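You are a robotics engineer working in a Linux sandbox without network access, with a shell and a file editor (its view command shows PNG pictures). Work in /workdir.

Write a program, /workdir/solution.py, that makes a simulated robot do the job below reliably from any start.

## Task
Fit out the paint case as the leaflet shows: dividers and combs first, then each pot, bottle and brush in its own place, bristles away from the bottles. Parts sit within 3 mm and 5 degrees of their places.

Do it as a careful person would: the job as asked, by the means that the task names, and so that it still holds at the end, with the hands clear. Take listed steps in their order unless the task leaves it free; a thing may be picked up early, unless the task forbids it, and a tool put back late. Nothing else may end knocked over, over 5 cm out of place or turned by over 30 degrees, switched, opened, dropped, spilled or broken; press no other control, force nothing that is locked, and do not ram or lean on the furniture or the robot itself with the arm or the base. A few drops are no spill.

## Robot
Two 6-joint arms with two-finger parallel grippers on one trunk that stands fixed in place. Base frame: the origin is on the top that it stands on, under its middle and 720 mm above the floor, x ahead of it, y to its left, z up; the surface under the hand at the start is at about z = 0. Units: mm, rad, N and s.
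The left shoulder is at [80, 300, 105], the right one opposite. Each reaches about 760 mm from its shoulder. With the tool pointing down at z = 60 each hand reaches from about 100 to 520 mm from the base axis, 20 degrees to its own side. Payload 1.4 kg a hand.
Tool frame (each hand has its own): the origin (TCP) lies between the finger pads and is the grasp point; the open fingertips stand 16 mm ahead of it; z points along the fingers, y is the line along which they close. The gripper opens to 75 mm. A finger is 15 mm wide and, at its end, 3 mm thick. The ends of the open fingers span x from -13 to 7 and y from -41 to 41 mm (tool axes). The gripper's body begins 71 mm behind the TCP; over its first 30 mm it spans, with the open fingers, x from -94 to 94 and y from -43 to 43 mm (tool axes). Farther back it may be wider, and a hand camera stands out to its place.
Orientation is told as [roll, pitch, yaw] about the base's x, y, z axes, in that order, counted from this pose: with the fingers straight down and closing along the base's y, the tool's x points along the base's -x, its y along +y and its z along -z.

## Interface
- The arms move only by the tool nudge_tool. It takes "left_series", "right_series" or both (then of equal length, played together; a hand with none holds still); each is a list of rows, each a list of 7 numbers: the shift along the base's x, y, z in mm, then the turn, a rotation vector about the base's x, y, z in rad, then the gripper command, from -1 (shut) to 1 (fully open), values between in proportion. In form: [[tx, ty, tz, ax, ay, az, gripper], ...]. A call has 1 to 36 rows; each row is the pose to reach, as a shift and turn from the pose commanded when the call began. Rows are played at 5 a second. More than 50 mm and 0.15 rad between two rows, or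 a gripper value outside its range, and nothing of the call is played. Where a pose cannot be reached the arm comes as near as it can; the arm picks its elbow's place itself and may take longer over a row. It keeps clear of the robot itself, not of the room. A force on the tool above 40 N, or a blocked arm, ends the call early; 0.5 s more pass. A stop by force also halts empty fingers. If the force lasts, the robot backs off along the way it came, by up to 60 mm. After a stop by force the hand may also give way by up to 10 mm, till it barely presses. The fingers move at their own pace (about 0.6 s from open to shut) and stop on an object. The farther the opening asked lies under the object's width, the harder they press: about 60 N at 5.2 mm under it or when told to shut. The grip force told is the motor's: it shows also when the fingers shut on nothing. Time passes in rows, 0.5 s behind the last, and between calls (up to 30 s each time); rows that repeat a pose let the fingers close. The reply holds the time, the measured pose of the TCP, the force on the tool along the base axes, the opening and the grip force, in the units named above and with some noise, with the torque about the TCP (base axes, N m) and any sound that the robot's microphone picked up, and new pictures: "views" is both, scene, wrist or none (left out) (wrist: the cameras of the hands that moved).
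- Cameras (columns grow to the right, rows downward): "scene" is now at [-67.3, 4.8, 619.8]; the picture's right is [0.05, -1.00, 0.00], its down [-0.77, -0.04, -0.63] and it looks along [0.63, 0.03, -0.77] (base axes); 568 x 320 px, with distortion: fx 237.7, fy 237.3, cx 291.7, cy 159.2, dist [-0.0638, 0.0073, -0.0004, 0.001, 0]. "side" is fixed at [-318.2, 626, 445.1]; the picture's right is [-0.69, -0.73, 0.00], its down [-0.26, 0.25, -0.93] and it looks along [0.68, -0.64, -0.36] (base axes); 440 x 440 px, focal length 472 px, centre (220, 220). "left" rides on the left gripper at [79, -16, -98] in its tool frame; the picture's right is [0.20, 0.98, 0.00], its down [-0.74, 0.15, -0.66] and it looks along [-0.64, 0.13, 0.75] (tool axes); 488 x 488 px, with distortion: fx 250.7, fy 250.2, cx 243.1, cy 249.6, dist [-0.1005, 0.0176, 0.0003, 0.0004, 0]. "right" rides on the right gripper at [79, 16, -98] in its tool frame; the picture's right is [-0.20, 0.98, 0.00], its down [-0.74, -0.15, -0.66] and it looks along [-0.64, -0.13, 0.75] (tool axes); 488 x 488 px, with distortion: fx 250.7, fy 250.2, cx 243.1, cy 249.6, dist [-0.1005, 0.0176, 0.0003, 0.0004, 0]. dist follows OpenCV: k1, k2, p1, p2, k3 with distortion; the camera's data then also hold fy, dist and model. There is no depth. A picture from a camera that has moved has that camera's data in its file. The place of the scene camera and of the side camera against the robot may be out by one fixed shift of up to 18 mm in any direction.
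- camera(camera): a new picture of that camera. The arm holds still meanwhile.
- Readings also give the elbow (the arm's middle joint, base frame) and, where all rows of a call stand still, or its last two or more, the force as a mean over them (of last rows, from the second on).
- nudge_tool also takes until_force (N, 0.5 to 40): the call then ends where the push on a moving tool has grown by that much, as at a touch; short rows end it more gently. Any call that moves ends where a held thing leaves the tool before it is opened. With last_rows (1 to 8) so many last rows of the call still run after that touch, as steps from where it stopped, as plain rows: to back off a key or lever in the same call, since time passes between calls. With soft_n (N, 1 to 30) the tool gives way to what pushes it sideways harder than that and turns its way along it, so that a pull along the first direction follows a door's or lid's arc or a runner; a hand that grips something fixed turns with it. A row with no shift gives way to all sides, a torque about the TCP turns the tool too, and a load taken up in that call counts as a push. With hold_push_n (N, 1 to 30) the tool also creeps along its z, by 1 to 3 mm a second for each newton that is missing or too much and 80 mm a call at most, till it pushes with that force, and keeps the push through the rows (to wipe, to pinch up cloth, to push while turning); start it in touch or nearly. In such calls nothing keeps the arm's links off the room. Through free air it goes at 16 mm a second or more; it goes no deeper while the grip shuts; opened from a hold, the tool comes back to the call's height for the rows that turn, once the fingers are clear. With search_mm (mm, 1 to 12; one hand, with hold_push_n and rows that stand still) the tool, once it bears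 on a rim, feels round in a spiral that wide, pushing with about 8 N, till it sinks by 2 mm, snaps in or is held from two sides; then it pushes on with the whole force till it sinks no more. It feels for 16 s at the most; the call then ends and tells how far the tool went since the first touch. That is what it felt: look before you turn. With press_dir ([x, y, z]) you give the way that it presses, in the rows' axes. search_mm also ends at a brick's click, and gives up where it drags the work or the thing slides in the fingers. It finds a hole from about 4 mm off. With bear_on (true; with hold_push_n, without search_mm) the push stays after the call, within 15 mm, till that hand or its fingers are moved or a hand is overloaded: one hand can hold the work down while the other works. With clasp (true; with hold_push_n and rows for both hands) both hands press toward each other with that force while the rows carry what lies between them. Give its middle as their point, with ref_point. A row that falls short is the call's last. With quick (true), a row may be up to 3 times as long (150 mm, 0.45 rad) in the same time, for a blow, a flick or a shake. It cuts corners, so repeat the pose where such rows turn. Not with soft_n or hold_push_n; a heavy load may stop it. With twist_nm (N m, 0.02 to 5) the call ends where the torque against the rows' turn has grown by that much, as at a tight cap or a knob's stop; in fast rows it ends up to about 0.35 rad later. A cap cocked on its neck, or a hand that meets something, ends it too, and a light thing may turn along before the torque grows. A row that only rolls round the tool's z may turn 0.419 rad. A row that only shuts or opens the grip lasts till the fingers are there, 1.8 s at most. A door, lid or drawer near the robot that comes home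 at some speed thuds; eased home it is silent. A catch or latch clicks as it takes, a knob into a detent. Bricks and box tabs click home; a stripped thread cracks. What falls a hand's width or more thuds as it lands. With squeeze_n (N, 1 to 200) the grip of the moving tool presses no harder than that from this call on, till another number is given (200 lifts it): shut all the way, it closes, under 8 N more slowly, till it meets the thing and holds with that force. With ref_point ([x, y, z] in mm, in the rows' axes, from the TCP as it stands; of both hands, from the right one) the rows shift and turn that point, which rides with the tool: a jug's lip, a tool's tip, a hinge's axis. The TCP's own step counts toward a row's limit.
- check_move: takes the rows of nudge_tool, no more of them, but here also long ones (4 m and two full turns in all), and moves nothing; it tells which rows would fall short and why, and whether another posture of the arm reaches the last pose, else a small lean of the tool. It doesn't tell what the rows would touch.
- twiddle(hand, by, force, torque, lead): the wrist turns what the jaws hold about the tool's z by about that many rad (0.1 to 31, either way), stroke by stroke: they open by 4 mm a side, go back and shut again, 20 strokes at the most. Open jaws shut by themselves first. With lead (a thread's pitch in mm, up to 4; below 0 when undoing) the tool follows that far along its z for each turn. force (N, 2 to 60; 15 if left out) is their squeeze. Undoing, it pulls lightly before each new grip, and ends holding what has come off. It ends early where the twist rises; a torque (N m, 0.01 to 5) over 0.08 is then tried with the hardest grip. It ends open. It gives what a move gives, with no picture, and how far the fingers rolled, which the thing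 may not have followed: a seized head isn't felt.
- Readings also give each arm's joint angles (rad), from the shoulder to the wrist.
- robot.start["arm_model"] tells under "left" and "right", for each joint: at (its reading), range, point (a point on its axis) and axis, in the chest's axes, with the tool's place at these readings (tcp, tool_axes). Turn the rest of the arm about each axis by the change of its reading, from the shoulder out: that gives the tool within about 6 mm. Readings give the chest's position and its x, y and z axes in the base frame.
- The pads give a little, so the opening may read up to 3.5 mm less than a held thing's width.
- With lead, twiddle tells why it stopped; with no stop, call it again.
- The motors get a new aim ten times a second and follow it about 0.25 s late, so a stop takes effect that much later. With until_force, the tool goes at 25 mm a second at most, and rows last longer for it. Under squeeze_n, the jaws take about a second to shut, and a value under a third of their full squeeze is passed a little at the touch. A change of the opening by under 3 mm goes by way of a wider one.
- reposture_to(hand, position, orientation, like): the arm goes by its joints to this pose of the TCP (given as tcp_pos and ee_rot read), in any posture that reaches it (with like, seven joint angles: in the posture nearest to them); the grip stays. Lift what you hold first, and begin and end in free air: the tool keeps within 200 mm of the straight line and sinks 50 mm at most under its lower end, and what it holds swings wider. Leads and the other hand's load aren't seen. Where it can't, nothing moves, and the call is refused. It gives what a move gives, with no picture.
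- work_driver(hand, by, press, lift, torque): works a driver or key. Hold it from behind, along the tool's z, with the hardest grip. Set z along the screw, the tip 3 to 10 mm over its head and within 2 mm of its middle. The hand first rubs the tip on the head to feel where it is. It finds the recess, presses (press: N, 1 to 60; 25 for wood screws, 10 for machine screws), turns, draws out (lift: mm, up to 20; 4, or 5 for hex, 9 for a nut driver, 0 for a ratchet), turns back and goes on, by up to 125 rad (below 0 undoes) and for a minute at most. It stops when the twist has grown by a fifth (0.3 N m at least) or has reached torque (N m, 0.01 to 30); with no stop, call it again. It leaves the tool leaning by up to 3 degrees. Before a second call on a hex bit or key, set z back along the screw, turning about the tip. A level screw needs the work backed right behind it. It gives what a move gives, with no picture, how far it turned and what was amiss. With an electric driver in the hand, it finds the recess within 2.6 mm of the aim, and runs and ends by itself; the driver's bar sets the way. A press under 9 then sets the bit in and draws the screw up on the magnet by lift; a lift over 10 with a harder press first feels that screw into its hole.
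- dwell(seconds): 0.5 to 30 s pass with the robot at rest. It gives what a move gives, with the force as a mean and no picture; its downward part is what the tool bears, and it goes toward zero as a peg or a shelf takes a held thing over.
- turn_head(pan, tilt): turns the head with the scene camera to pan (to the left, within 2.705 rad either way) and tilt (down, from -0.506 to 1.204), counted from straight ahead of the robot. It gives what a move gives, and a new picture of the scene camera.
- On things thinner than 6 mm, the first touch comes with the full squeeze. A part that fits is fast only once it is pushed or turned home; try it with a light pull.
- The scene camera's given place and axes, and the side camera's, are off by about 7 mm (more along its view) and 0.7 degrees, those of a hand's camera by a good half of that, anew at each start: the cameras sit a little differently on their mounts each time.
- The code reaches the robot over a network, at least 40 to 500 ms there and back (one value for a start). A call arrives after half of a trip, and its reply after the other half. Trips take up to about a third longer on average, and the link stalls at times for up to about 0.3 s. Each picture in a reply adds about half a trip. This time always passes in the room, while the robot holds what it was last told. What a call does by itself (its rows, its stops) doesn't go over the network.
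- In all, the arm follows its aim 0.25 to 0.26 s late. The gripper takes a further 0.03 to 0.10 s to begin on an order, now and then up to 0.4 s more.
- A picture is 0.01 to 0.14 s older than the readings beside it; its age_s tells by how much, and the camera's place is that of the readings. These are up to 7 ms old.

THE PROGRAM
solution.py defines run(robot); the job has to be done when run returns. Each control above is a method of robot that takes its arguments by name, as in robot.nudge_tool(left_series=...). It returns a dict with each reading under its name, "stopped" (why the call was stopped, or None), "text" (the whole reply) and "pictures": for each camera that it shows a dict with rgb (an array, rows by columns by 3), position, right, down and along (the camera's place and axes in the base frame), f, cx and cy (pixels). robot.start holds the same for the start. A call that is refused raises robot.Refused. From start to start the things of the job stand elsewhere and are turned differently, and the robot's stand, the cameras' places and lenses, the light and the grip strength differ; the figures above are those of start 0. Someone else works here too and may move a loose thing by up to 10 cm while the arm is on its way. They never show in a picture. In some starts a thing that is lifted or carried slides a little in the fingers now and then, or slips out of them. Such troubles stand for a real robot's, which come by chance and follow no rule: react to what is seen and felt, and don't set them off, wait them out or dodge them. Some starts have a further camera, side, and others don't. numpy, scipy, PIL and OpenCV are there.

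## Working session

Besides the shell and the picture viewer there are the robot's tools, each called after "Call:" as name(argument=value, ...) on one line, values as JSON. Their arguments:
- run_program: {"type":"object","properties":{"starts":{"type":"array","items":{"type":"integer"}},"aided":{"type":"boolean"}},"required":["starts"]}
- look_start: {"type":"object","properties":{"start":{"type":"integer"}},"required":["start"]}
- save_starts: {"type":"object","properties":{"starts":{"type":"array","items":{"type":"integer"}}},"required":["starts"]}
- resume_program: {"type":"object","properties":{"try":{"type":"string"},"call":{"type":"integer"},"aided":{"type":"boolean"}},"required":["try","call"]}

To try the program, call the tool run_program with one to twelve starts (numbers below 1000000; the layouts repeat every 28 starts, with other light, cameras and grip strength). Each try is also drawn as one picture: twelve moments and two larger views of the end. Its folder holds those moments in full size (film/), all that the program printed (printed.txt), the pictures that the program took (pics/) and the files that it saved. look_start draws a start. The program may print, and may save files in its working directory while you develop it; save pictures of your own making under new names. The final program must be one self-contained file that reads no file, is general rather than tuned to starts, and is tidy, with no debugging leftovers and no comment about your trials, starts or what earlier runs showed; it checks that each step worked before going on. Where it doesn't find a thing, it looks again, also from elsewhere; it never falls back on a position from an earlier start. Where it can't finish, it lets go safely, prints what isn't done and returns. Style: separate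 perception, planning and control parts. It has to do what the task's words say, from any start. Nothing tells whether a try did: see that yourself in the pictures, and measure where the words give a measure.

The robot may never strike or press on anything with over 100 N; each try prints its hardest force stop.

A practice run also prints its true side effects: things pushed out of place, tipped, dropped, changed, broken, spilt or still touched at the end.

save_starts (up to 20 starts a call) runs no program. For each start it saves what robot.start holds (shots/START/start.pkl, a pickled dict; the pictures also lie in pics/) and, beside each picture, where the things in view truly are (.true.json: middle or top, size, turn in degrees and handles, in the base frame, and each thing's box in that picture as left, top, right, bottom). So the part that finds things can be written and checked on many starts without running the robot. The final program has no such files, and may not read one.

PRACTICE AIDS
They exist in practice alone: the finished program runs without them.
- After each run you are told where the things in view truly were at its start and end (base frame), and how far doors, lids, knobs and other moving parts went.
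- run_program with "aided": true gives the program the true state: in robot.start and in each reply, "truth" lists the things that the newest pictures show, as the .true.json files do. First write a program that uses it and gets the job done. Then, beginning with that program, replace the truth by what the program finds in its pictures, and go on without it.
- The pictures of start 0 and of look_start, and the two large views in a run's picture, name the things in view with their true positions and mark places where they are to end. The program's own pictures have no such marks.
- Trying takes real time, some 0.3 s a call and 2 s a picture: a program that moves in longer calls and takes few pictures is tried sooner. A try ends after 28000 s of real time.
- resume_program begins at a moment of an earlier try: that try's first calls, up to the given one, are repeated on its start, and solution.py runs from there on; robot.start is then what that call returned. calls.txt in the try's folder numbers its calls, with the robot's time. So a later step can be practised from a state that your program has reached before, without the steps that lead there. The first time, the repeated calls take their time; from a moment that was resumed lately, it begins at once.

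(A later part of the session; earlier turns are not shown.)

View /workdir/runs/031_start39/film.png

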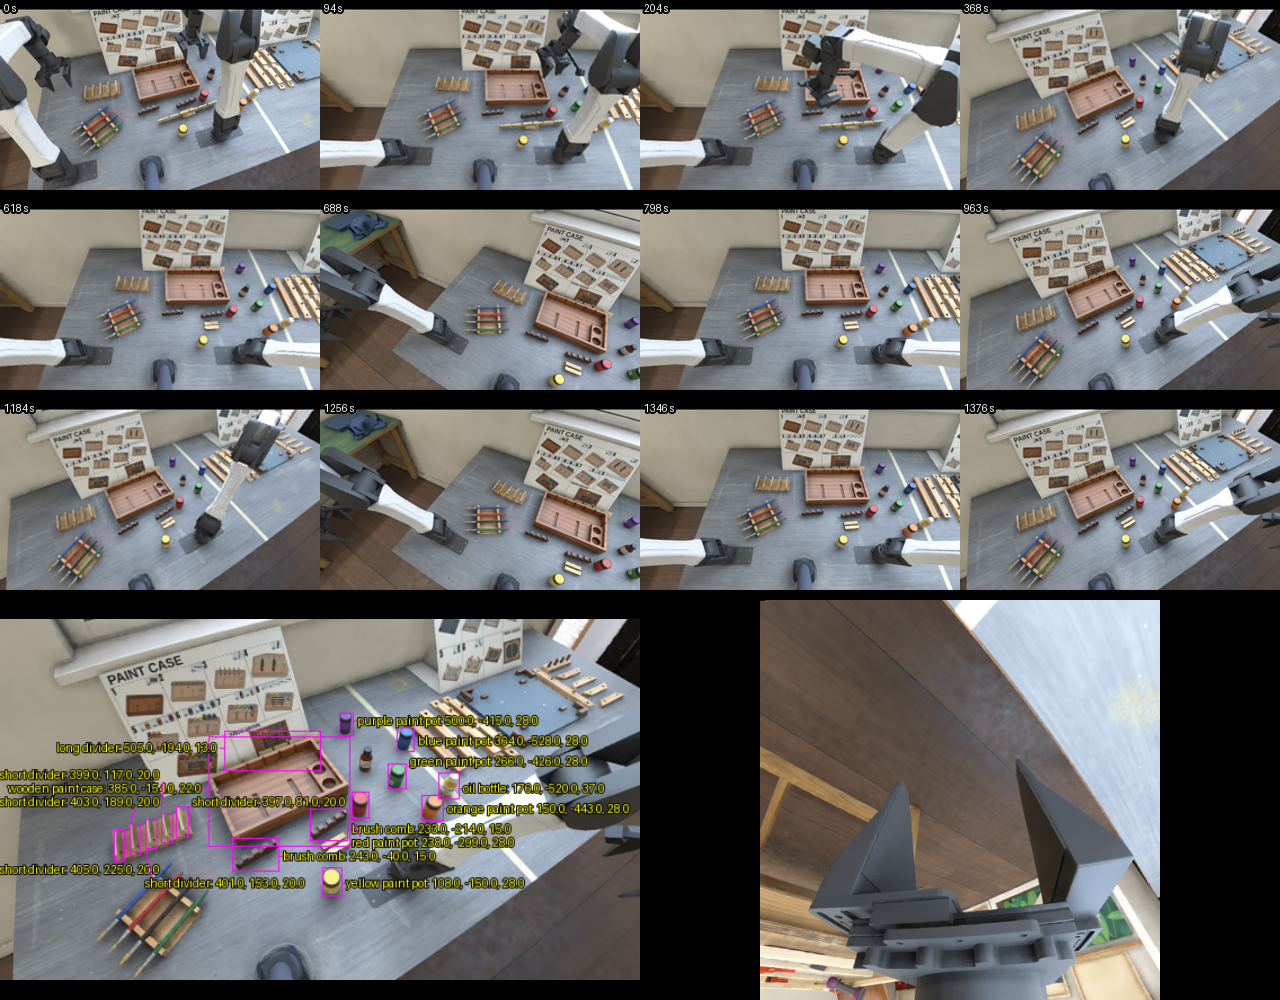

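```bash
cd /workdir && ls && wc -l src/* && cat src/10* src/20* src/30* src/40*
```

```text
dev
pics
runs
shots
solution.py
src
src_bak1
src_bak2
src_bak3
src_bak4
start0
v
   187 src/10_geometry.py
   165 src/20_shapes.py
   169 src/30_models.py
   183 src/40_view.py
   225 src/45_locate.py
    69 src/50_calibration.py
   151 src/55_world.py
   418 src/60_planning.py
   163 src/70_control.py
   501 src/80_job.py
    10 src/90_run.py
  2241 total
"""Fits out the paint case: dividers, combs, pots, bottles and brushes.

Parts of the program:
  geometry    frames, the arm's kinematics and the shapes of the things
  perception  finds the things in pictures and calibrates the arms on the case
  planning    chooses hands, grips, viewpoints and clear paths
  control     moves the arms, grips, and feels the parts into their places
  job         the order of work, its checks and its second attempts

Units are mm, rad and N. Poses are 4 x 4 matrices. The case's frame has its origin
under its middle, x towards its back wall and y to the left.
"""
import collections
import functools
import itertools

import cv2
import numpy as np
from scipy.optimize import least_squares
from scipy.sparse.csgraph import dijkstra
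from scipy.spatial import ConvexHull, cKDTree
from scipy.spatial.transform import Rotation

# =============================================================================
# Geometry: frames
# =============================================================================

X, Y, Z = np.eye(3)
RANDOM = np.random.default_rng(0)


def rot(vector):
    """The rotation matrix of a rotation vector."""
    return cv2.Rodrigues(np.asarray(vector, float))[0]


def rotvec(matrix):
    return Rotation.from_matrix(matrix[:3, :3]).as_rotvec()


def frame(position=(0, 0, 0), rotation=np.eye(3)):
    pose = np.eye(4)
    pose[:3, :3], pose[:3, 3] = rotation, position
    return pose


def planar(x, y, yaw=0.0, z=0.0):
    return frame((x, y, z), rot(yaw * Z))


def heading(pose):
    return np.arctan2(pose[1, 0] - pose[0, 1], pose[0, 0] + pose[1, 1])


def inverse(pose):
    return frame(-pose[:3, :3].T @ pose[:3, 3], pose[:3, :3].T)


def apply(pose, points):
    return np.asarray(points) @ pose[:3, :3].T + pose[:3, 3]


def twist(motion, pivot=(0, 0, 0)):
    """A shift motion[:3] and a turn motion[3:] about the pivot."""
    turn = rot(motion[3:])
    return frame(np.add(pivot, motion[:3]) - turn @ pivot, turn)


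def difference(a, b):
    """Shift and rotation vector that lead from pose a to pose b."""
    return np.r_[b[:3, 3] - a[:3, 3], rotvec(b[:3, :3] @ a[:3, :3].T)]


def between(a, b, share):
    return twist(difference(a, b) * share, a[:3, 3]) @ a


def raised(pose, height):
    return frame(height * Z) @ pose


def levelled(pose, height):
    return planar(*pose[:2, 3], heading(pose), height)


def norm(vectors):
    return np.sqrt(np.square(vectors).sum(-1))


def unit(vectors):
    return vectors / np.maximum(norm(vectors), 1e-9)[..., None]


def from_line(points, a, b):
    """Distances from the line that runs from a to b."""
    share = np.clip((points - a) @ (b - a) / ((b - a) @ (b - a)), 0, 1)
    return norm(points - a - share[:, None] * (b - a))


def grid(*axes):
    return np.stack(np.meshgrid(*axes, indexing="ij"), -1).reshape(-1, len(axes)).astype(float)


def circle(count, phase=0.0):
    angles = phase + np.arange(count) * 2 * np.pi / count
    return np.c_[np.cos(angles), np.sin(angles), np.zeros(count)]


def spread(a, b, spacing):
    """Evenly spaced points on the line from a to b, short of its ends."""
    a, b = np.asarray(a, float), np.asarray(b, float)
    count = max(1, int(norm(b - a) / spacing))
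    return a + (b - a) * ((np.arange(count) + 0.5) / count)[:, None]


# =============================================================================
# Geometry: the arms (the right one mirrors the left one)
# =============================================================================

HANDS = ("left", "right")
MIRROR = {"left": np.eye(4), "right": np.diag([1.0, -1, 1, 1])}
ARM_BASE = np.array([60.0, 300, 105])
SHOULDER_OUT, UPPER_ARM, FOREARM, ELBOW_BEND, WRIST_LINK = 20.0, 264.0, 252.3, 0.24, 74.0
TCP_FROM_WRIST = np.array([44.0, 0, 166.3])
JOINT_RANGE = np.array([[-2.583, 3.019], [-1.536, 2.059], [0.3, 3.054],
                        [-1.536, 1.536], [0.035, 3.107], [-2.059, 2.059]])
JOINT_STIFFNESS = np.array([80.0, 80, 80, 10, 10, 10]) * 1000  # N mm / rad
JOINT_PLAY = np.array([4, 9, 5, 4.5, 5.5, 5.5]) / 1000  # how far friction lets a joint trail its aim
HOME = np.array([0, 0.45, 1.29, 1.41, np.pi / 2, 0])
FULL_OPENING = 75.0
POINTING_DOWN = np.diag([-1.0, 1, -1])
CAMERA_MOUNT = {"left": frame((78.62, -16.31, -97.6), rot((-0.5995, -0.4881, 1.3036))),
                "right": frame((78.62, 16.31, -97.6), rot((-0.5149, -0.6325, 1.6899)))}


def chain(q, hand):
    """The tool's pose, and a point on each joint's axis."""
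    swing = rot(-q[0] * Z)
    pitch = np.cumsum(q[1:4]) - (0, ELBOW_BEND, 0)
    links = np.c_[np.sin(pitch), np.zeros(3), np.cos(pitch)] * [[UPPER_ARM], [FOREARM], [WRIST_LINK]]
    joints = ARM_BASE + np.cumsum(np.vstack([0 * X, SHOULDER_OUT * X, links, 0 * X]), 0) @ swing.T
    turn = swing @ rot(pitch[2] * Y) @ rot((np.pi / 2 - q[4]) * X) @ rot(-q[5] * Z)
    mirror = MIRROR[hand]
    return mirror @ frame(joints[5] + turn @ TCP_FROM_WRIST, turn) @ mirror, apply(mirror, joints)


def forward(q, hand):
    return chain(q, hand)[0]


def jacobian(q, hand, point):
    """The motion of the tool about a point in its frame, for each joint."""
    here = forward(q, hand) @ frame(point)
    return np.array([difference(here, forward(q + 1e-4 * e, hand) @ frame(point)) for e in np.eye(6)]).T / 1e-4


def joint_angles(pose, hand):
    """The elbow-up posture for a tool pose, or None beyond the arm's length."""
    pose = MIRROR[hand] @ pose @ MIRROR[hand]
    across, along = pose[:3, 0], pose[:3, 2]
    wrist = pose[:3, 3] - pose[:3, :3] @ TCP_FROM_WRIST - ARM_BASE
    azimuth = np.arctan2(wrist[1], wrist[0])
    outward = np.array([np.cos(azimuth), np.sin(azimuth), 0])
    sideways = np.array([-outward[1], outward[0], 0])
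    pitch = np.arctan2(along @ outward, along[2]) % (2 * np.pi)
    front = np.sin(pitch) * Z - np.cos(pitch) * outward
    u = wrist @ outward - SHOULDER_OUT - WRIST_LINK * np.sin(pitch)
    v = wrist[2] - WRIST_LINK * np.cos(pitch)
    cosine = (u * u + v * v - UPPER_ARM ** 2 - FOREARM ** 2) / (2 * UPPER_ARM * FOREARM)
    if abs(cosine) >= 1:
        return None
    bend = np.arccos(cosine)
    shoulder = np.arctan2(u, v) - np.arctan2(FOREARM * np.sin(bend), UPPER_ARM + FOREARM * cosine)
    elbow = bend + ELBOW_BEND
    return np.array([-azimuth, shoulder, elbow, pitch - shoulder - elbow,
                     np.arccos(np.clip(-along @ sideways, -1, 1)),
                     np.arctan2(-pose[:3, 1] @ front, -across @ front)])


def joint_margin(q):
    return -1.0 if q is None else min((q - JOINT_RANGE[:, 0]).min(), (JOINT_RANGE[:, 1] - q).min())


def hand_pose(position, yaw=0.0, lean=0.0, roll=0.0):
    """A pose with the fingers down, leaning towards the direction yaw."""
    return frame(position, rot(yaw * Z) @ rot(-lean * Y) @ rot(roll * X) @ POINTING_DOWN)


# =============================================================================
# Geometry: shapes
# =============================================================================

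BEVEL = 0.17  # how far inside its sharp edge a wooden edge shows


class Solid:
    """A union of convex pieces, each given by its corners."""

    def __init__(self, corner_sets):
        self.corner_sets = [np.asarray(corners, float) for corners in corner_sets]
        faces = [np.unique(ConvexHull(corners).equations.round(6), axis=0) for corners in self.corner_sets]
        most = max(map(len, faces))
        self.planes = np.array([np.resize(planes, (most, 4)) for planes in faces])
        self.corners = np.vstack(self.corner_sets)
        low, high = self.corners.min(0), self.corners.max(0)
        self.middle, self.size = (low + high) / 2, high - low
        self.radius = norm(self.size) / 2
        self.paint, self.twins = {}, ()  # the twins are the colours of things of the same shape

    def painted(self, rule):
        """Colours the surface: rule is a colour's name, or gives one for each point (x, y, z)."""
        points = self.cloud(np.clip(self.radius / 12, 4, 20))
        names = np.array([rule if isinstance(rule, str) else rule(*point) for point in points])
        self.paint = {name: points[names == name] for name in dict.fromkeys(names) if name}
        return self

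    def distance(self, points):
        """Distance from the surface, negative inside; it errs on the short side."""
        levels = self.planes[..., :3] @ points.T + self.planes[..., 3:]
        return levels.max(1).min(0)

    def hides(self, eye, points, grow=-0.05):
        """Whether the solid, grown by so much, lies between the eye and each point."""
        rays, centre = points - eye, self.middle - eye
        hidden = centre @ centre - (rays @ centre) ** 2 / (rays * rays).sum(1) < (self.radius + 2 * grow + 1) ** 2
        if hidden.any():
            rate = self.planes[..., :3] @ rays[hidden].T
            room = grow - self.planes[..., :3] @ eye - self.planes[..., 3]
            reach = room[..., None] / np.where(np.abs(rate) < 1e-9, 1e-9, rate)
            enter = np.where(rate <= -1e-9, reach, -np.inf).max(1)
            leave = np.where(rate > -1e-9, reach, np.inf).min(1)
            hidden[hidden] = ((enter < leave) & (enter < 1) & (leave > 0)).any(0)
        return hidden

    def cloud(self, spacing):
        """Points that cover the edges and faces."""
        points = []
        for corners in self.corner_sets:
            for a, b, c in corners[ConvexHull(corners).simplices]:
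                steps = int(max(norm(b - a), norm(c - a), norm(c - b)) / spacing * 1.5) + 1
                weights = grid(*[np.linspace(0, 1, steps + 1)] * 2)
                points.append(a + weights[weights.sum(1) < 1.001] @ (b - a, c - a))
        points = np.vstack(points)
        points = np.vstack([self.corners, points[RANDOM.permutation(len(points))]])
        return points[np.unique(np.floor((points - self.middle) / spacing), axis=0, return_index=True)[1]]


class Blocks(Solid):
    """Boxes with boxes cut out of them, each as ((x0, x1), (y0, y1), (z0, z1))."""

    def __init__(self, boxes, cuts=(), rings=(), spacing=3.0):
        boxes, cuts = (np.array(b, float).reshape(-1, 3, 2) for b in (boxes, cuts))
        self.marks = [np.unique(np.r_[boxes[:, axis].ravel(), cuts[:, axis].ravel()]) for axis in range(3)]
        self.filled = np.zeros([len(marks) + 1 for marks in self.marks], bool)
        for group, value in ((boxes, True), (cuts, False)):
            for box in group:
                self.filled[tuple(slice(*(np.searchsorted(m, span) + 1)) for m, span in zip(self.marks, box))] = value
        super().__init__([grid(*box) for box in self._pieces()])
        rows = [(point, unit(b - a)) for a, b in self._edges() for point in spread(a, b, min(spacing, norm(b - a) / 4.5))]
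        for x, y, z, radius in rings:
            rows += [((x, y, z) + radius * out, np.cross(Z, out)) for out in circle(36)]
        self.edge_points, self.edge_directions = np.array(rows).transpose(1, 0, 2)
        inward = sum(np.outer(self.distance(self.edge_points + 0.1 * way) < 0, way) for way in grid(*[(-1, 1)] * 3))
        self.bevelled = self.edge_points + BEVEL * np.sign(inward)

    def _pieces(self):
        left = self.filled.copy()
        while left.any():
            low = np.array(np.unravel_index(left.argmax(), left.shape))
            high = low + 1
            for step in np.eye(3, dtype=int):
                while self.filled[tuple(map(slice, low, high + step))].all():
                    high = high + step
            left[tuple(map(slice, low, high))] = False
            yield [(marks[a - 1], marks[b - 1]) for marks, a, b in zip(self.marks, low, high)]

    def _edges(self):
        """The two ends of each edge: an odd number of the four cells round it is filled."""
        for a in range(3):
            b, c = (a + 1) % 3, (a + 2) % 3
            cells = self.filled.transpose(a, b, c)
            odd = cells[:, :-1, :-1] ^ cells[:, 1:, :-1] ^ cells[:, :-1, 1:] ^ cells[:, 1:, 1:]
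            for j, k in np.ndindex(odd.shape[1:]):
                for ends in self.marks[a][np.flatnonzero(np.diff(odd[:, j, k]))].reshape(-1, 2):
                    edge = np.zeros((2, 3))
                    edge[:, a], edge[:, b], edge[:, c] = ends, self.marks[b][j], self.marks[c][k]
                    yield edge

    def edges(self, eye):
        """Points and directions of the edges that the eye sees."""
        seen = ~self.hides(eye, self.edge_points)
        return self.bevelled[seen], self.edge_directions[seen]


class Turned(Solid):
    """A body of revolution, from convex runs of (radius, height), with the rings that show on it.

    Its axis is z, turned by the given rotation.
    """

    def __init__(self, runs, rings, turn=np.eye(3), spacing=2.5):
        super().__init__([np.vstack([r * circle(16) + z * Z for r, z in run]) @ turn.T for run in runs])
        self.runs, self.turn, self.spacing = runs, turn, spacing
        outward = [circle(max(40, int(2 * np.pi * radius / spacing))) for radius, _ in rings]
        self.ring_points = np.vstack([radius * out + z * Z for (radius, z), out in zip(rings, outward)])
        self.ring_directions = np.cross(Z, np.vstack(outward))

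    def edges(self, eye):
        points, directions = [self.ring_points], [self.ring_directions]
        x, y, height = eye @ self.turn
        for run in self.runs:
            for (r0, z0), (r1, z1) in zip(run, run[1:]):
                cosine = (r0 + (r1 - r0) / (z1 - z0) * (height - z0)) / max(np.hypot(x, y), 1e-6)
                for side in (-1, 1) if abs(cosine) < 1 else ():
                    out = circle(1, np.arctan2(y, x) + side * np.arccos(cosine))[0]
                    a, b = r0 * out + z0 * Z, r1 * out + z1 * Z
                    points.append(spread(a, b, self.spacing))
                    directions.append(np.tile(unit(b - a), (len(points[-1]), 1)))
        points, directions = np.vstack(points) @ self.turn.T, np.vstack(directions) @ self.turn.T
        seen = ~self.hides(eye, points)
        return points[seen], directions[seen]


class Group:
    """Several shapes, each with its pose, taken as one."""

    def __init__(self, members):
        self.members = members
        self.corner_sets = [apply(pose, corners) for shape, pose in members for corners in shape.corner_sets]
        low, high = np.vstack(self.corner_sets).min(0), np.vstack(self.corner_sets).max(0)
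        self.middle, self.size, self.radius = (low + high) / 2, high - low, norm(high - low) / 2
        self.paint, self.twins = {}, ()
        for shape, pose in members:
            for name, points in shape.paint.items():
                self.paint[name] = np.vstack([self.paint.get(name, np.zeros((0, 3))), apply(pose, points)])
< truncated lines 362-440 >
...urned([[(1.9, -95), (4.25, -72), (4.3, 49), (neck, 70)], [(neck, 70), (neck + 0.75, 78), (0.55, 95)]],
                   [(1.9, -95), (4.35, 44), (neck, 70)], turn=rot(np.pi / 2 * Y))
    return shape.painted(lambda x, y, z: colour if x < 42 else "pale wood" if 72 < x < 88 else "")


def leaflet_shape():
    """The leaning sheet, with the origin under the middle of its foot."""
    sheet = Blocks([[(0, 1.5), (-210, 210), (0, 297)]], spacing=8).painted("white")
    return Group([(sheet, frame(rotation=rot(0.436 * Y)))])


LEAFLET = leaflet_shape()
LEAFLET_ROOM = Solid([[(x, y, z) for y in (-210, 210) for x, z in ((0, 0), (126, 270), (200, 0), (200, 270))]])

FINGER_LEVELS = ((15.5, -4, 2.6), (-12, -26, 7.4), (-50, -48, 24), (-62, -52, 26))  # z, far x, thickness
FINGERS = {side: Solid([[(x, side * y, z) for z, far, thick in levels for x in (far, 7) for y in (0, thick)]
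                        for levels in (FINGER_LEVELS[:2], FINGER_LEVELS[1:])]) for side in (-1, 1)}
PALM = Solid([grid((-90, 9), (-48, 48), (-60, -85)), post((-44, 0, -85, 34), (-44, 0, -195, 34))])
TRUNK = Solid([post((0, 0, 0, 52), (0, 0, 50, 52), (0, 0, 105, 36)), post((0, 0, 100, 24), (-130, 0, 560, 24)),
               *[post((60, y, 0, 38), (60, y, 60, 38)) for y in (-300, 300)],
               *[grid((24, 96), about(y, 202), (0, 3)) for y in (-300, 300)]])
WALL = Solid([grid((660, 900), (-900, 900), (0, 900))])
NEXT_DOOR = Solid([grid((80, 400), (-1200, -610), (0, 280))])  # the next workplace's leaflet, from the case
SHOULDER, SHOULDER_ROOM = ({hand: Solid([post((60, y, 45, 55 + gap), (60, y, 165 + gap, 60 + gap))])
                            for hand, y in zip(HANDS, (300, -300))} for gap in (-6, 22))


def gripper_shape(opening):
    fingers = [(shape, frame(side * opening / 2 * Y)) for side, shape in FINGERS.items()]
    return Group([*fingers, (PALM, np.eye(4))])


def arm_shape(q, hand):
    tool, joints = chain(q, hand)
    ball = np.vstack([np.eye(3), -np.eye(3), unit(grid(*[(-1, 1)] * 3))])
    ends = [*joints[:5], apply(tool, (-20, 0, -40))]
    return Solid([np.vstack([a + 48 * ball, b + 48 * ball]) for a, b in zip(ends, ends[1:])])


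class Thing:
    """Something on the table. Its seat is its pose in its holder (a thing or an arm), or in the world.

    It is sure once it has been seen from close by, till something tells otherwise.
    """

    def __init__(self, name, shape, turns=1, kind=""):
        self.name, self.shape, self.turns, self.kind = name, shape, turns, kind
        self.symmetries = [planar(0, 0, 2 * np.pi * k / turns) for k in range(turns)]
        if kind == "brush":
            self.symmetries = [frame(rotation=rot(roll * X)) for roll in (0, 0.2, -0.2, 0.4, -0.4)]
        self.round, self.rest, self.bulk = turns > 2, -shape.corners[:, 2].min(), shape.cloud(8)
        self.holder = self.seat = None
        self.sure = False

    @property
    def known(self):
        return self.seat is not None and (self.holder is None or self.holder.known)

    @property
    def pose(self):
        return self.seat if self.holder is None else self.holder.pose @ self.seat

    def fallen(self, pose):
        """Whether, in this pose, it is a round thing that doesn't stand on the table."""
        return self.round and (pose[2, 2] < 0.95 or pose[2, 3] > self.rest + 9)

    def put(self, pose, holder=None):
        self.holder, self.seat = holder, pose if holder is None else inverse(holder.pose) @ pose


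class Part(Thing):
    """A thing to be fitted.

    places: its pose in the case, or several to choose from. width: between the fingers.
    grips: the points at which it may be gripped, with their costs.
    mouth: the height in the case of its origin as it begins to enter its place.
    """

    def __init__(self, name, kind, shape, places, turns, width, grips, mouth):
        super().__init__(name, shape, turns, kind)
        self.places, self.width, self.grips, self.mouth = places, width, grips, mouth
        self.opening = width + (10 if kind == "brush" else 14)  # of the fingers, as they come for it
        self.loose = kind in ("pot", "brush")  # its place leaves it more room than the job does
        self.place, self.fitted = places[0], False
        self.grip = None  # the tool's pose in its frame, as planned
        self.origin = None, None  # the holder and the seat that it was taken from
        self.trim = np.zeros(2)  # how far beside its place to aim


def leaflet_parts():
    """The parts in the order of the leaflet's steps."""
    across = np.pi / 2
    parts = [Part("long divider", "long", LONG_DIVIDER, [planar(LONG_SLOT, 0, across, FLOOR)], 2, 5,
                  {(x, 0, 28): 0.3 * (abs(x) > 45) for x in (-22.5, 22.5, -67.5, 67.5)}, RIM)]
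    parts += [Part(f"short divider {k + 1}", "short", SHORT_DIVIDER,
                   [planar(LONG_SLOT + 18.5, y, 0, FLOOR) for y in CROSS_SLOTS], 1, 5, {(3, 0, 29): 0}, RIM)
              for k in range(5)]
    parts += [Part(f"comb {k + 1}", "comb", COMB, [planar(-33, y, 0, GROOVE_FLOOR) for y in GROOVES], 2, 12,
                   {(0, 0, 26): 0}, FLOOR) for k in range(2)]
    parts += [Part(f"{colour} pot", "pot", pot_shape(colour), [planar(62.1, y, 0, FLOOR)], 24, 36,
                   {(0, 0, 56): 0, (0, 0, 47): 0.8}, RIM)
              for colour, y in POT_CELLS.items()]
    parts += [Part(f"{colour} bottle", "bottle", bottle_shape(colour, cap), [planar(x, -111, 0, FLOOR)], 24, 32,
                   {(0, 0, 50): 0}, BLOCK_TOP) for (colour, x), cap in zip(BOTTLE_HOLES.items(), ("black", "white"))]
    parts += [Part(f"{colour} brush", "brush", brush_shape(colour), [planar(x, 23.5, across, 30.4)], 1, 8.8,
                   {(-10, 0, 8): 0, (14, 0, 8): 0.2, (-10, 0, 13): 2.5}, 37.0) for colour, x in BRUSH_NOTCHES.items()]
    return parts


# =============================================================================
# Perception: pictures
# =============================================================================

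# Hue (degrees), saturation and brightness ranges, with the table as grey of brightness 1.
COLOURS = {
    "red wood": ((9, 28), (0.15, 0.8), (0.35, 3.0)),
    "pale wood": ((25, 50), (0.18, 0.62), (0.45, 3.0)),
    "wood": ((16, 45), (0.2, 0.7), (0.5, 3.0)),
    "dark wood": ((-8, 34), (0.11, 0.75), (0.12, 0.9)),
    "red": ((-16, 10), (0.28, 1.1), (0.25, 3.0)),
    "orange": ((17, 35), (0.4, 1.1), (0.5, 3.0)),
    "yellow": ((40, 66), (0.32, 1.1), (0.4, 3.0)),
    "green": ((85, 165), (0.18, 1.1), (0.2, 3.0)),
    "blue": ((205, 245), (0.26, 1.1), (0.25, 3.0)),
    "purple": ((258, 305), (0.2, 1.1), (0.25, 3.0)),
    "oil": ((32, 52), (0.33, 1.1), (0.45, 3.0)),
    "brown": ((-8, 34), (0.11, 1.1), (0.08, 0.9)),
    "black": (None, (-0.1, 0.3), (0.01, 0.66)),
    "white": (None, (-0.1, 0.24), (1.22, 9.0)),
    "grey": (None, (-0.1, 0.11), (0.62, 1.3)),
}
TABLE = grid(np.arange(0, 620, 12), np.arange(-700, 850, 12), [0])
LEVELS = 4
DIRECTIONS = 12


class View:
    """A picture, its camera, and the shapes (shape, pose) that stand in front of what is looked for."""

    def __init__(self, picture, pose, blinds=()):
        self.rgb, self.pose, self.blinds = picture["rgb"], pose, list(blinds)
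        self.focal = np.array([picture["f"], picture.get("fy", picture["f"])])
        self.centre = np.array([picture["cx"], picture["cy"]])
        self.distortion = np.array(picture.get("dist", np.zeros(5)), float)
        self.size = np.array(self.rgb.shape[1::-1])
        self.tone = cv2.GaussianBlur(self.rgb.astype(np.float32) + 8, (0, 0), 0.6)
        self.free = np.ones((1, *self.rgb.shape[:2]), np.uint8)
        self.maps = {}

    def cover(self, shape, pose):
        """Rules out the pixels of a shape that is accounted for."""
        for corners in shape.corner_sets:
            pixels = self.project(apply(pose, (corners[:, None] + corners[::3]).reshape(-1, 3) / 2))
            pixels = np.vstack([pixels, self.project(apply(pose, corners))])
            if np.abs(pixels).max() < 1e4:
                outline = cv2.convexHull(np.rint(pixels).astype(np.int32))
                cv2.fillConvexPoly(self.free[0], outline, 0)
                cv2.polylines(self.free[0], [outline], True, 0, 2)

    @property
    def eye(self):
        return self.pose[:3, 3]

    def project(self, points):
        """Pixels of points; those outside the lens's field land far off the picture."""
        local = (points - self.eye) @ self.pose[:3, :3]
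        depth = np.maximum(local[..., 2], 1e-3)
        x, y = local[..., 0] / depth, local[..., 1] / depth
        square = np.minimum(x * x + y * y, 3.5)
        k1, k2, p1, p2 = self.distortion[:4]
        gain = 1 + k1 * square + k2 * square * square
        near = square < 3.5
        bent = np.stack([x * gain + near * (2 * p1 * x * y + p2 * (square + 2 * x * x)),
                         y * gain + near * (2 * p2 * x * y + p1 * (square + 2 * y * y))], -1)
        return np.clip(bent * self.focal + self.centre, -1e4, 1e4)

    def contains(self, pixels, border=3):
        return ((pixels > border) & (pixels < self.size - 1 - border)).all(-1)

    def sees(self, points):
        pixels = self.project(points)
        seen = self.contains(pixels) & (look_up(self.free, pixels) > 0)
        for shape, pose in self.blinds:
            back = inverse(pose)
            seen[seen] = ~shape.hides(apply(back, self.eye), apply(back, points[seen]), 2.0)
        return seen

    def normals(self, points, directions):
        """Pixels of edge points, the edges' normals there, and their length in pixels per mm."""
        pixels = self.project(points)
        along = (self.project(points + 0.05 * directions) - pixels) / 0.05
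        return pixels, unit(along)[..., ::-1] * (1, -1), norm(along)

    def hsv(self):
        """Hue, saturation and brightness, balanced on the table's grey as it is lit around each pixel."""
        if "hsv" not in self.maps:
            smooth = cv2.GaussianBlur(self.rgb.astype(np.float32) + 1, (0, 0), 0.5)
            pixels = self.project(TABLE[self.sees(TABLE)])
            grey = look_up(smooth[None], pixels)
            plain = grey.min(1) > 0.8 * grey.max(1)
            pixels, grey = pixels[plain], grey[plain]
            if len(grey) < 40:
                light = np.float32(125)
            else:
                cast = np.median(grey / grey.mean(1)[:, None], 0)
                light = (lighting(pixels, grey.mean(1), self.size)[..., None] * cast).astype(np.float32)
            self.maps["hsv"] = cv2.split(cv2.cvtColor(smooth / light, cv2.COLOR_RGB2HSV))
        return self.maps["hsv"]

    def colour(self, name, level=0):
        """How well each pixel has the colour, from 0 to 1; each level halves the sharpness."""
        if (name, level) not in self.maps:
            if level:
                match = cv2.GaussianBlur(self.colour(name, level - 1)[0], (0, 0), 0.9 * 2 ** (level - 1))
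            else:
                (hue, saturation, value), (hues, saturations, values) = self.hsv(), COLOURS[name]
                match = within(saturation, saturations, 0.1) * within(np.log(value), np.log(values), 0.25)
                if hues:
                    match *= within((hue + 40) % 360 - 40, hues, 6)
            self.maps[name, level] = match.astype(np.float32)[None]
        return self.maps[name, level]

    def edges(self, level=0):
        """For each direction, how clearly each pixel shows an edge across it, from 0 to 1."""
        if level not in self.maps:
            if level:
                wider = np.ones((2 ** (level - 1) + 1 | 1,) * 2)
                maps = [cv2.blur(cv2.dilate(layer, wider), (2 ** level + 1,) * 2) for layer in self.edges(level - 1)]
            else:
                gx, gy = (cv2.Sobel(np.sqrt(self.tone), -1, *order) * 2 for order in ((1, 0), (0, 1)))
                xx, xy, yy = (gx * gx).mean(2), (gx * gy).mean(2), (gy * gy).mean(2)
                maps = []
                for c, s in circle(2 * DIRECTIONS)[:DIRECTIONS, :2].astype(np.float32):
                    across = np.maximum(xx * c * c + 2 * xy * c * s + yy * s * s, 0)
                    clear = np.maximum(np.sqrt(across) - 1.5 * np.sqrt(np.maximum(xx + yy - across, 0)) - 0.5, 0)
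                    maps.append(cv2.GaussianBlur(clear / (clear + 4), (0, 0), 0.8))
            self.maps[level] = np.array(maps)
        return self.maps[level]


def lighting(pixels, brightness, size):
    """A smooth brightness over the whole picture that fits most of the samples."""
    def terms(at):
        x, y = (2 * at / size - 1).T
        return np.c_[np.ones(len(x)), x, y, x * x, x * y, y * y]

    known, level = terms(pixels), np.log(brightness / np.median(brightness))
    fitted, stiffness = np.zeros(6), np.diag([0, 1, 1, 2, 2, 2])
    for _ in range(8):
        trust = 1 / (1 + ((level - known @ fitted) / 0.15) ** 2) ** 2
        fitted = np.linalg.solve((known.T * trust) @ known + stiffness, (known.T * trust) @ level)
    coarse = terms(grid(*[np.linspace(0, side, 24) for side in size])) @ fitted
    coarse = np.clip(coarse, *np.percentile(known @ fitted, (1, 99))).reshape(24, 24).T
    return cv2.resize(np.exp(coarse), tuple(size)) * np.median(brightness)


def within(values, span, softness):
    return np.clip(0.5 + np.minimum(values - span[0], span[1] - values) / softness, 0, 1)


def look_up(maps, pixels, layers=0):
    cells = np.clip(np.rint(pixels).astype(int), 0, np.array(maps.shape[2:0:-1]) - 1)
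    return maps[layers, cells[..., 1], cells[..., 0]]


def sample(image, pixels):
    """The image at pixels given as rows x columns x 2."""
    return cv2.remap(image, pixels.astype(np.float32), None, cv2.INTER_LINEAR, borderMode=cv2.BORDER_REPLICATE)


def find_edges(image, pixels, normals, reach, rising=False):
    """Offset along each normal of the likeliest edge, and its strength (0 where there is none).

    With rising, only edges that get brighter along the normal count.
    """
    step = 0.5 if reach <= 4 else 1.0
    offsets = np.arange(-reach - 2 * step, reach + 2.1 * step, step)
    line = pixels[:, None] + offsets[:, None] * normals[:, None]
    along = normals[:, None, ::-1] * (1, -1)
    profile = np.mean([sample(image, line + shift * along) for shift in (-1.5, 0, 1.5)], 0)
    slope = (profile[:, 2:] - profile[:, :-2]) * 4 / step / np.sqrt(profile.mean(1, keepdims=True))
    strength = np.sqrt((slope ** 2).mean(2))
    before, middle, after = strength[:, :-2], strength[:, 1:-1], strength[:, 2:]
    peak = (middle >= before) & (middle > after) & (middle > 1.5)
    if rising:
        peak &= slope[:, 1:-1].sum(2) > 0
    merit = peak * middle / (middle + 5) * np.exp(-0.5 * (offsets[2:-2] / (0.7 * reach)) ** 2)
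    best = np.arange(len(pixels)), merit.argmax(1)
    a, b, c, found = before[best], middle[best], after[best], peak[best]
    return offsets[2:-2][best[1]] + found * step * 0.5 * (a - c) / np.minimum(a - 2 * b + c, -1e-6), b * found
```

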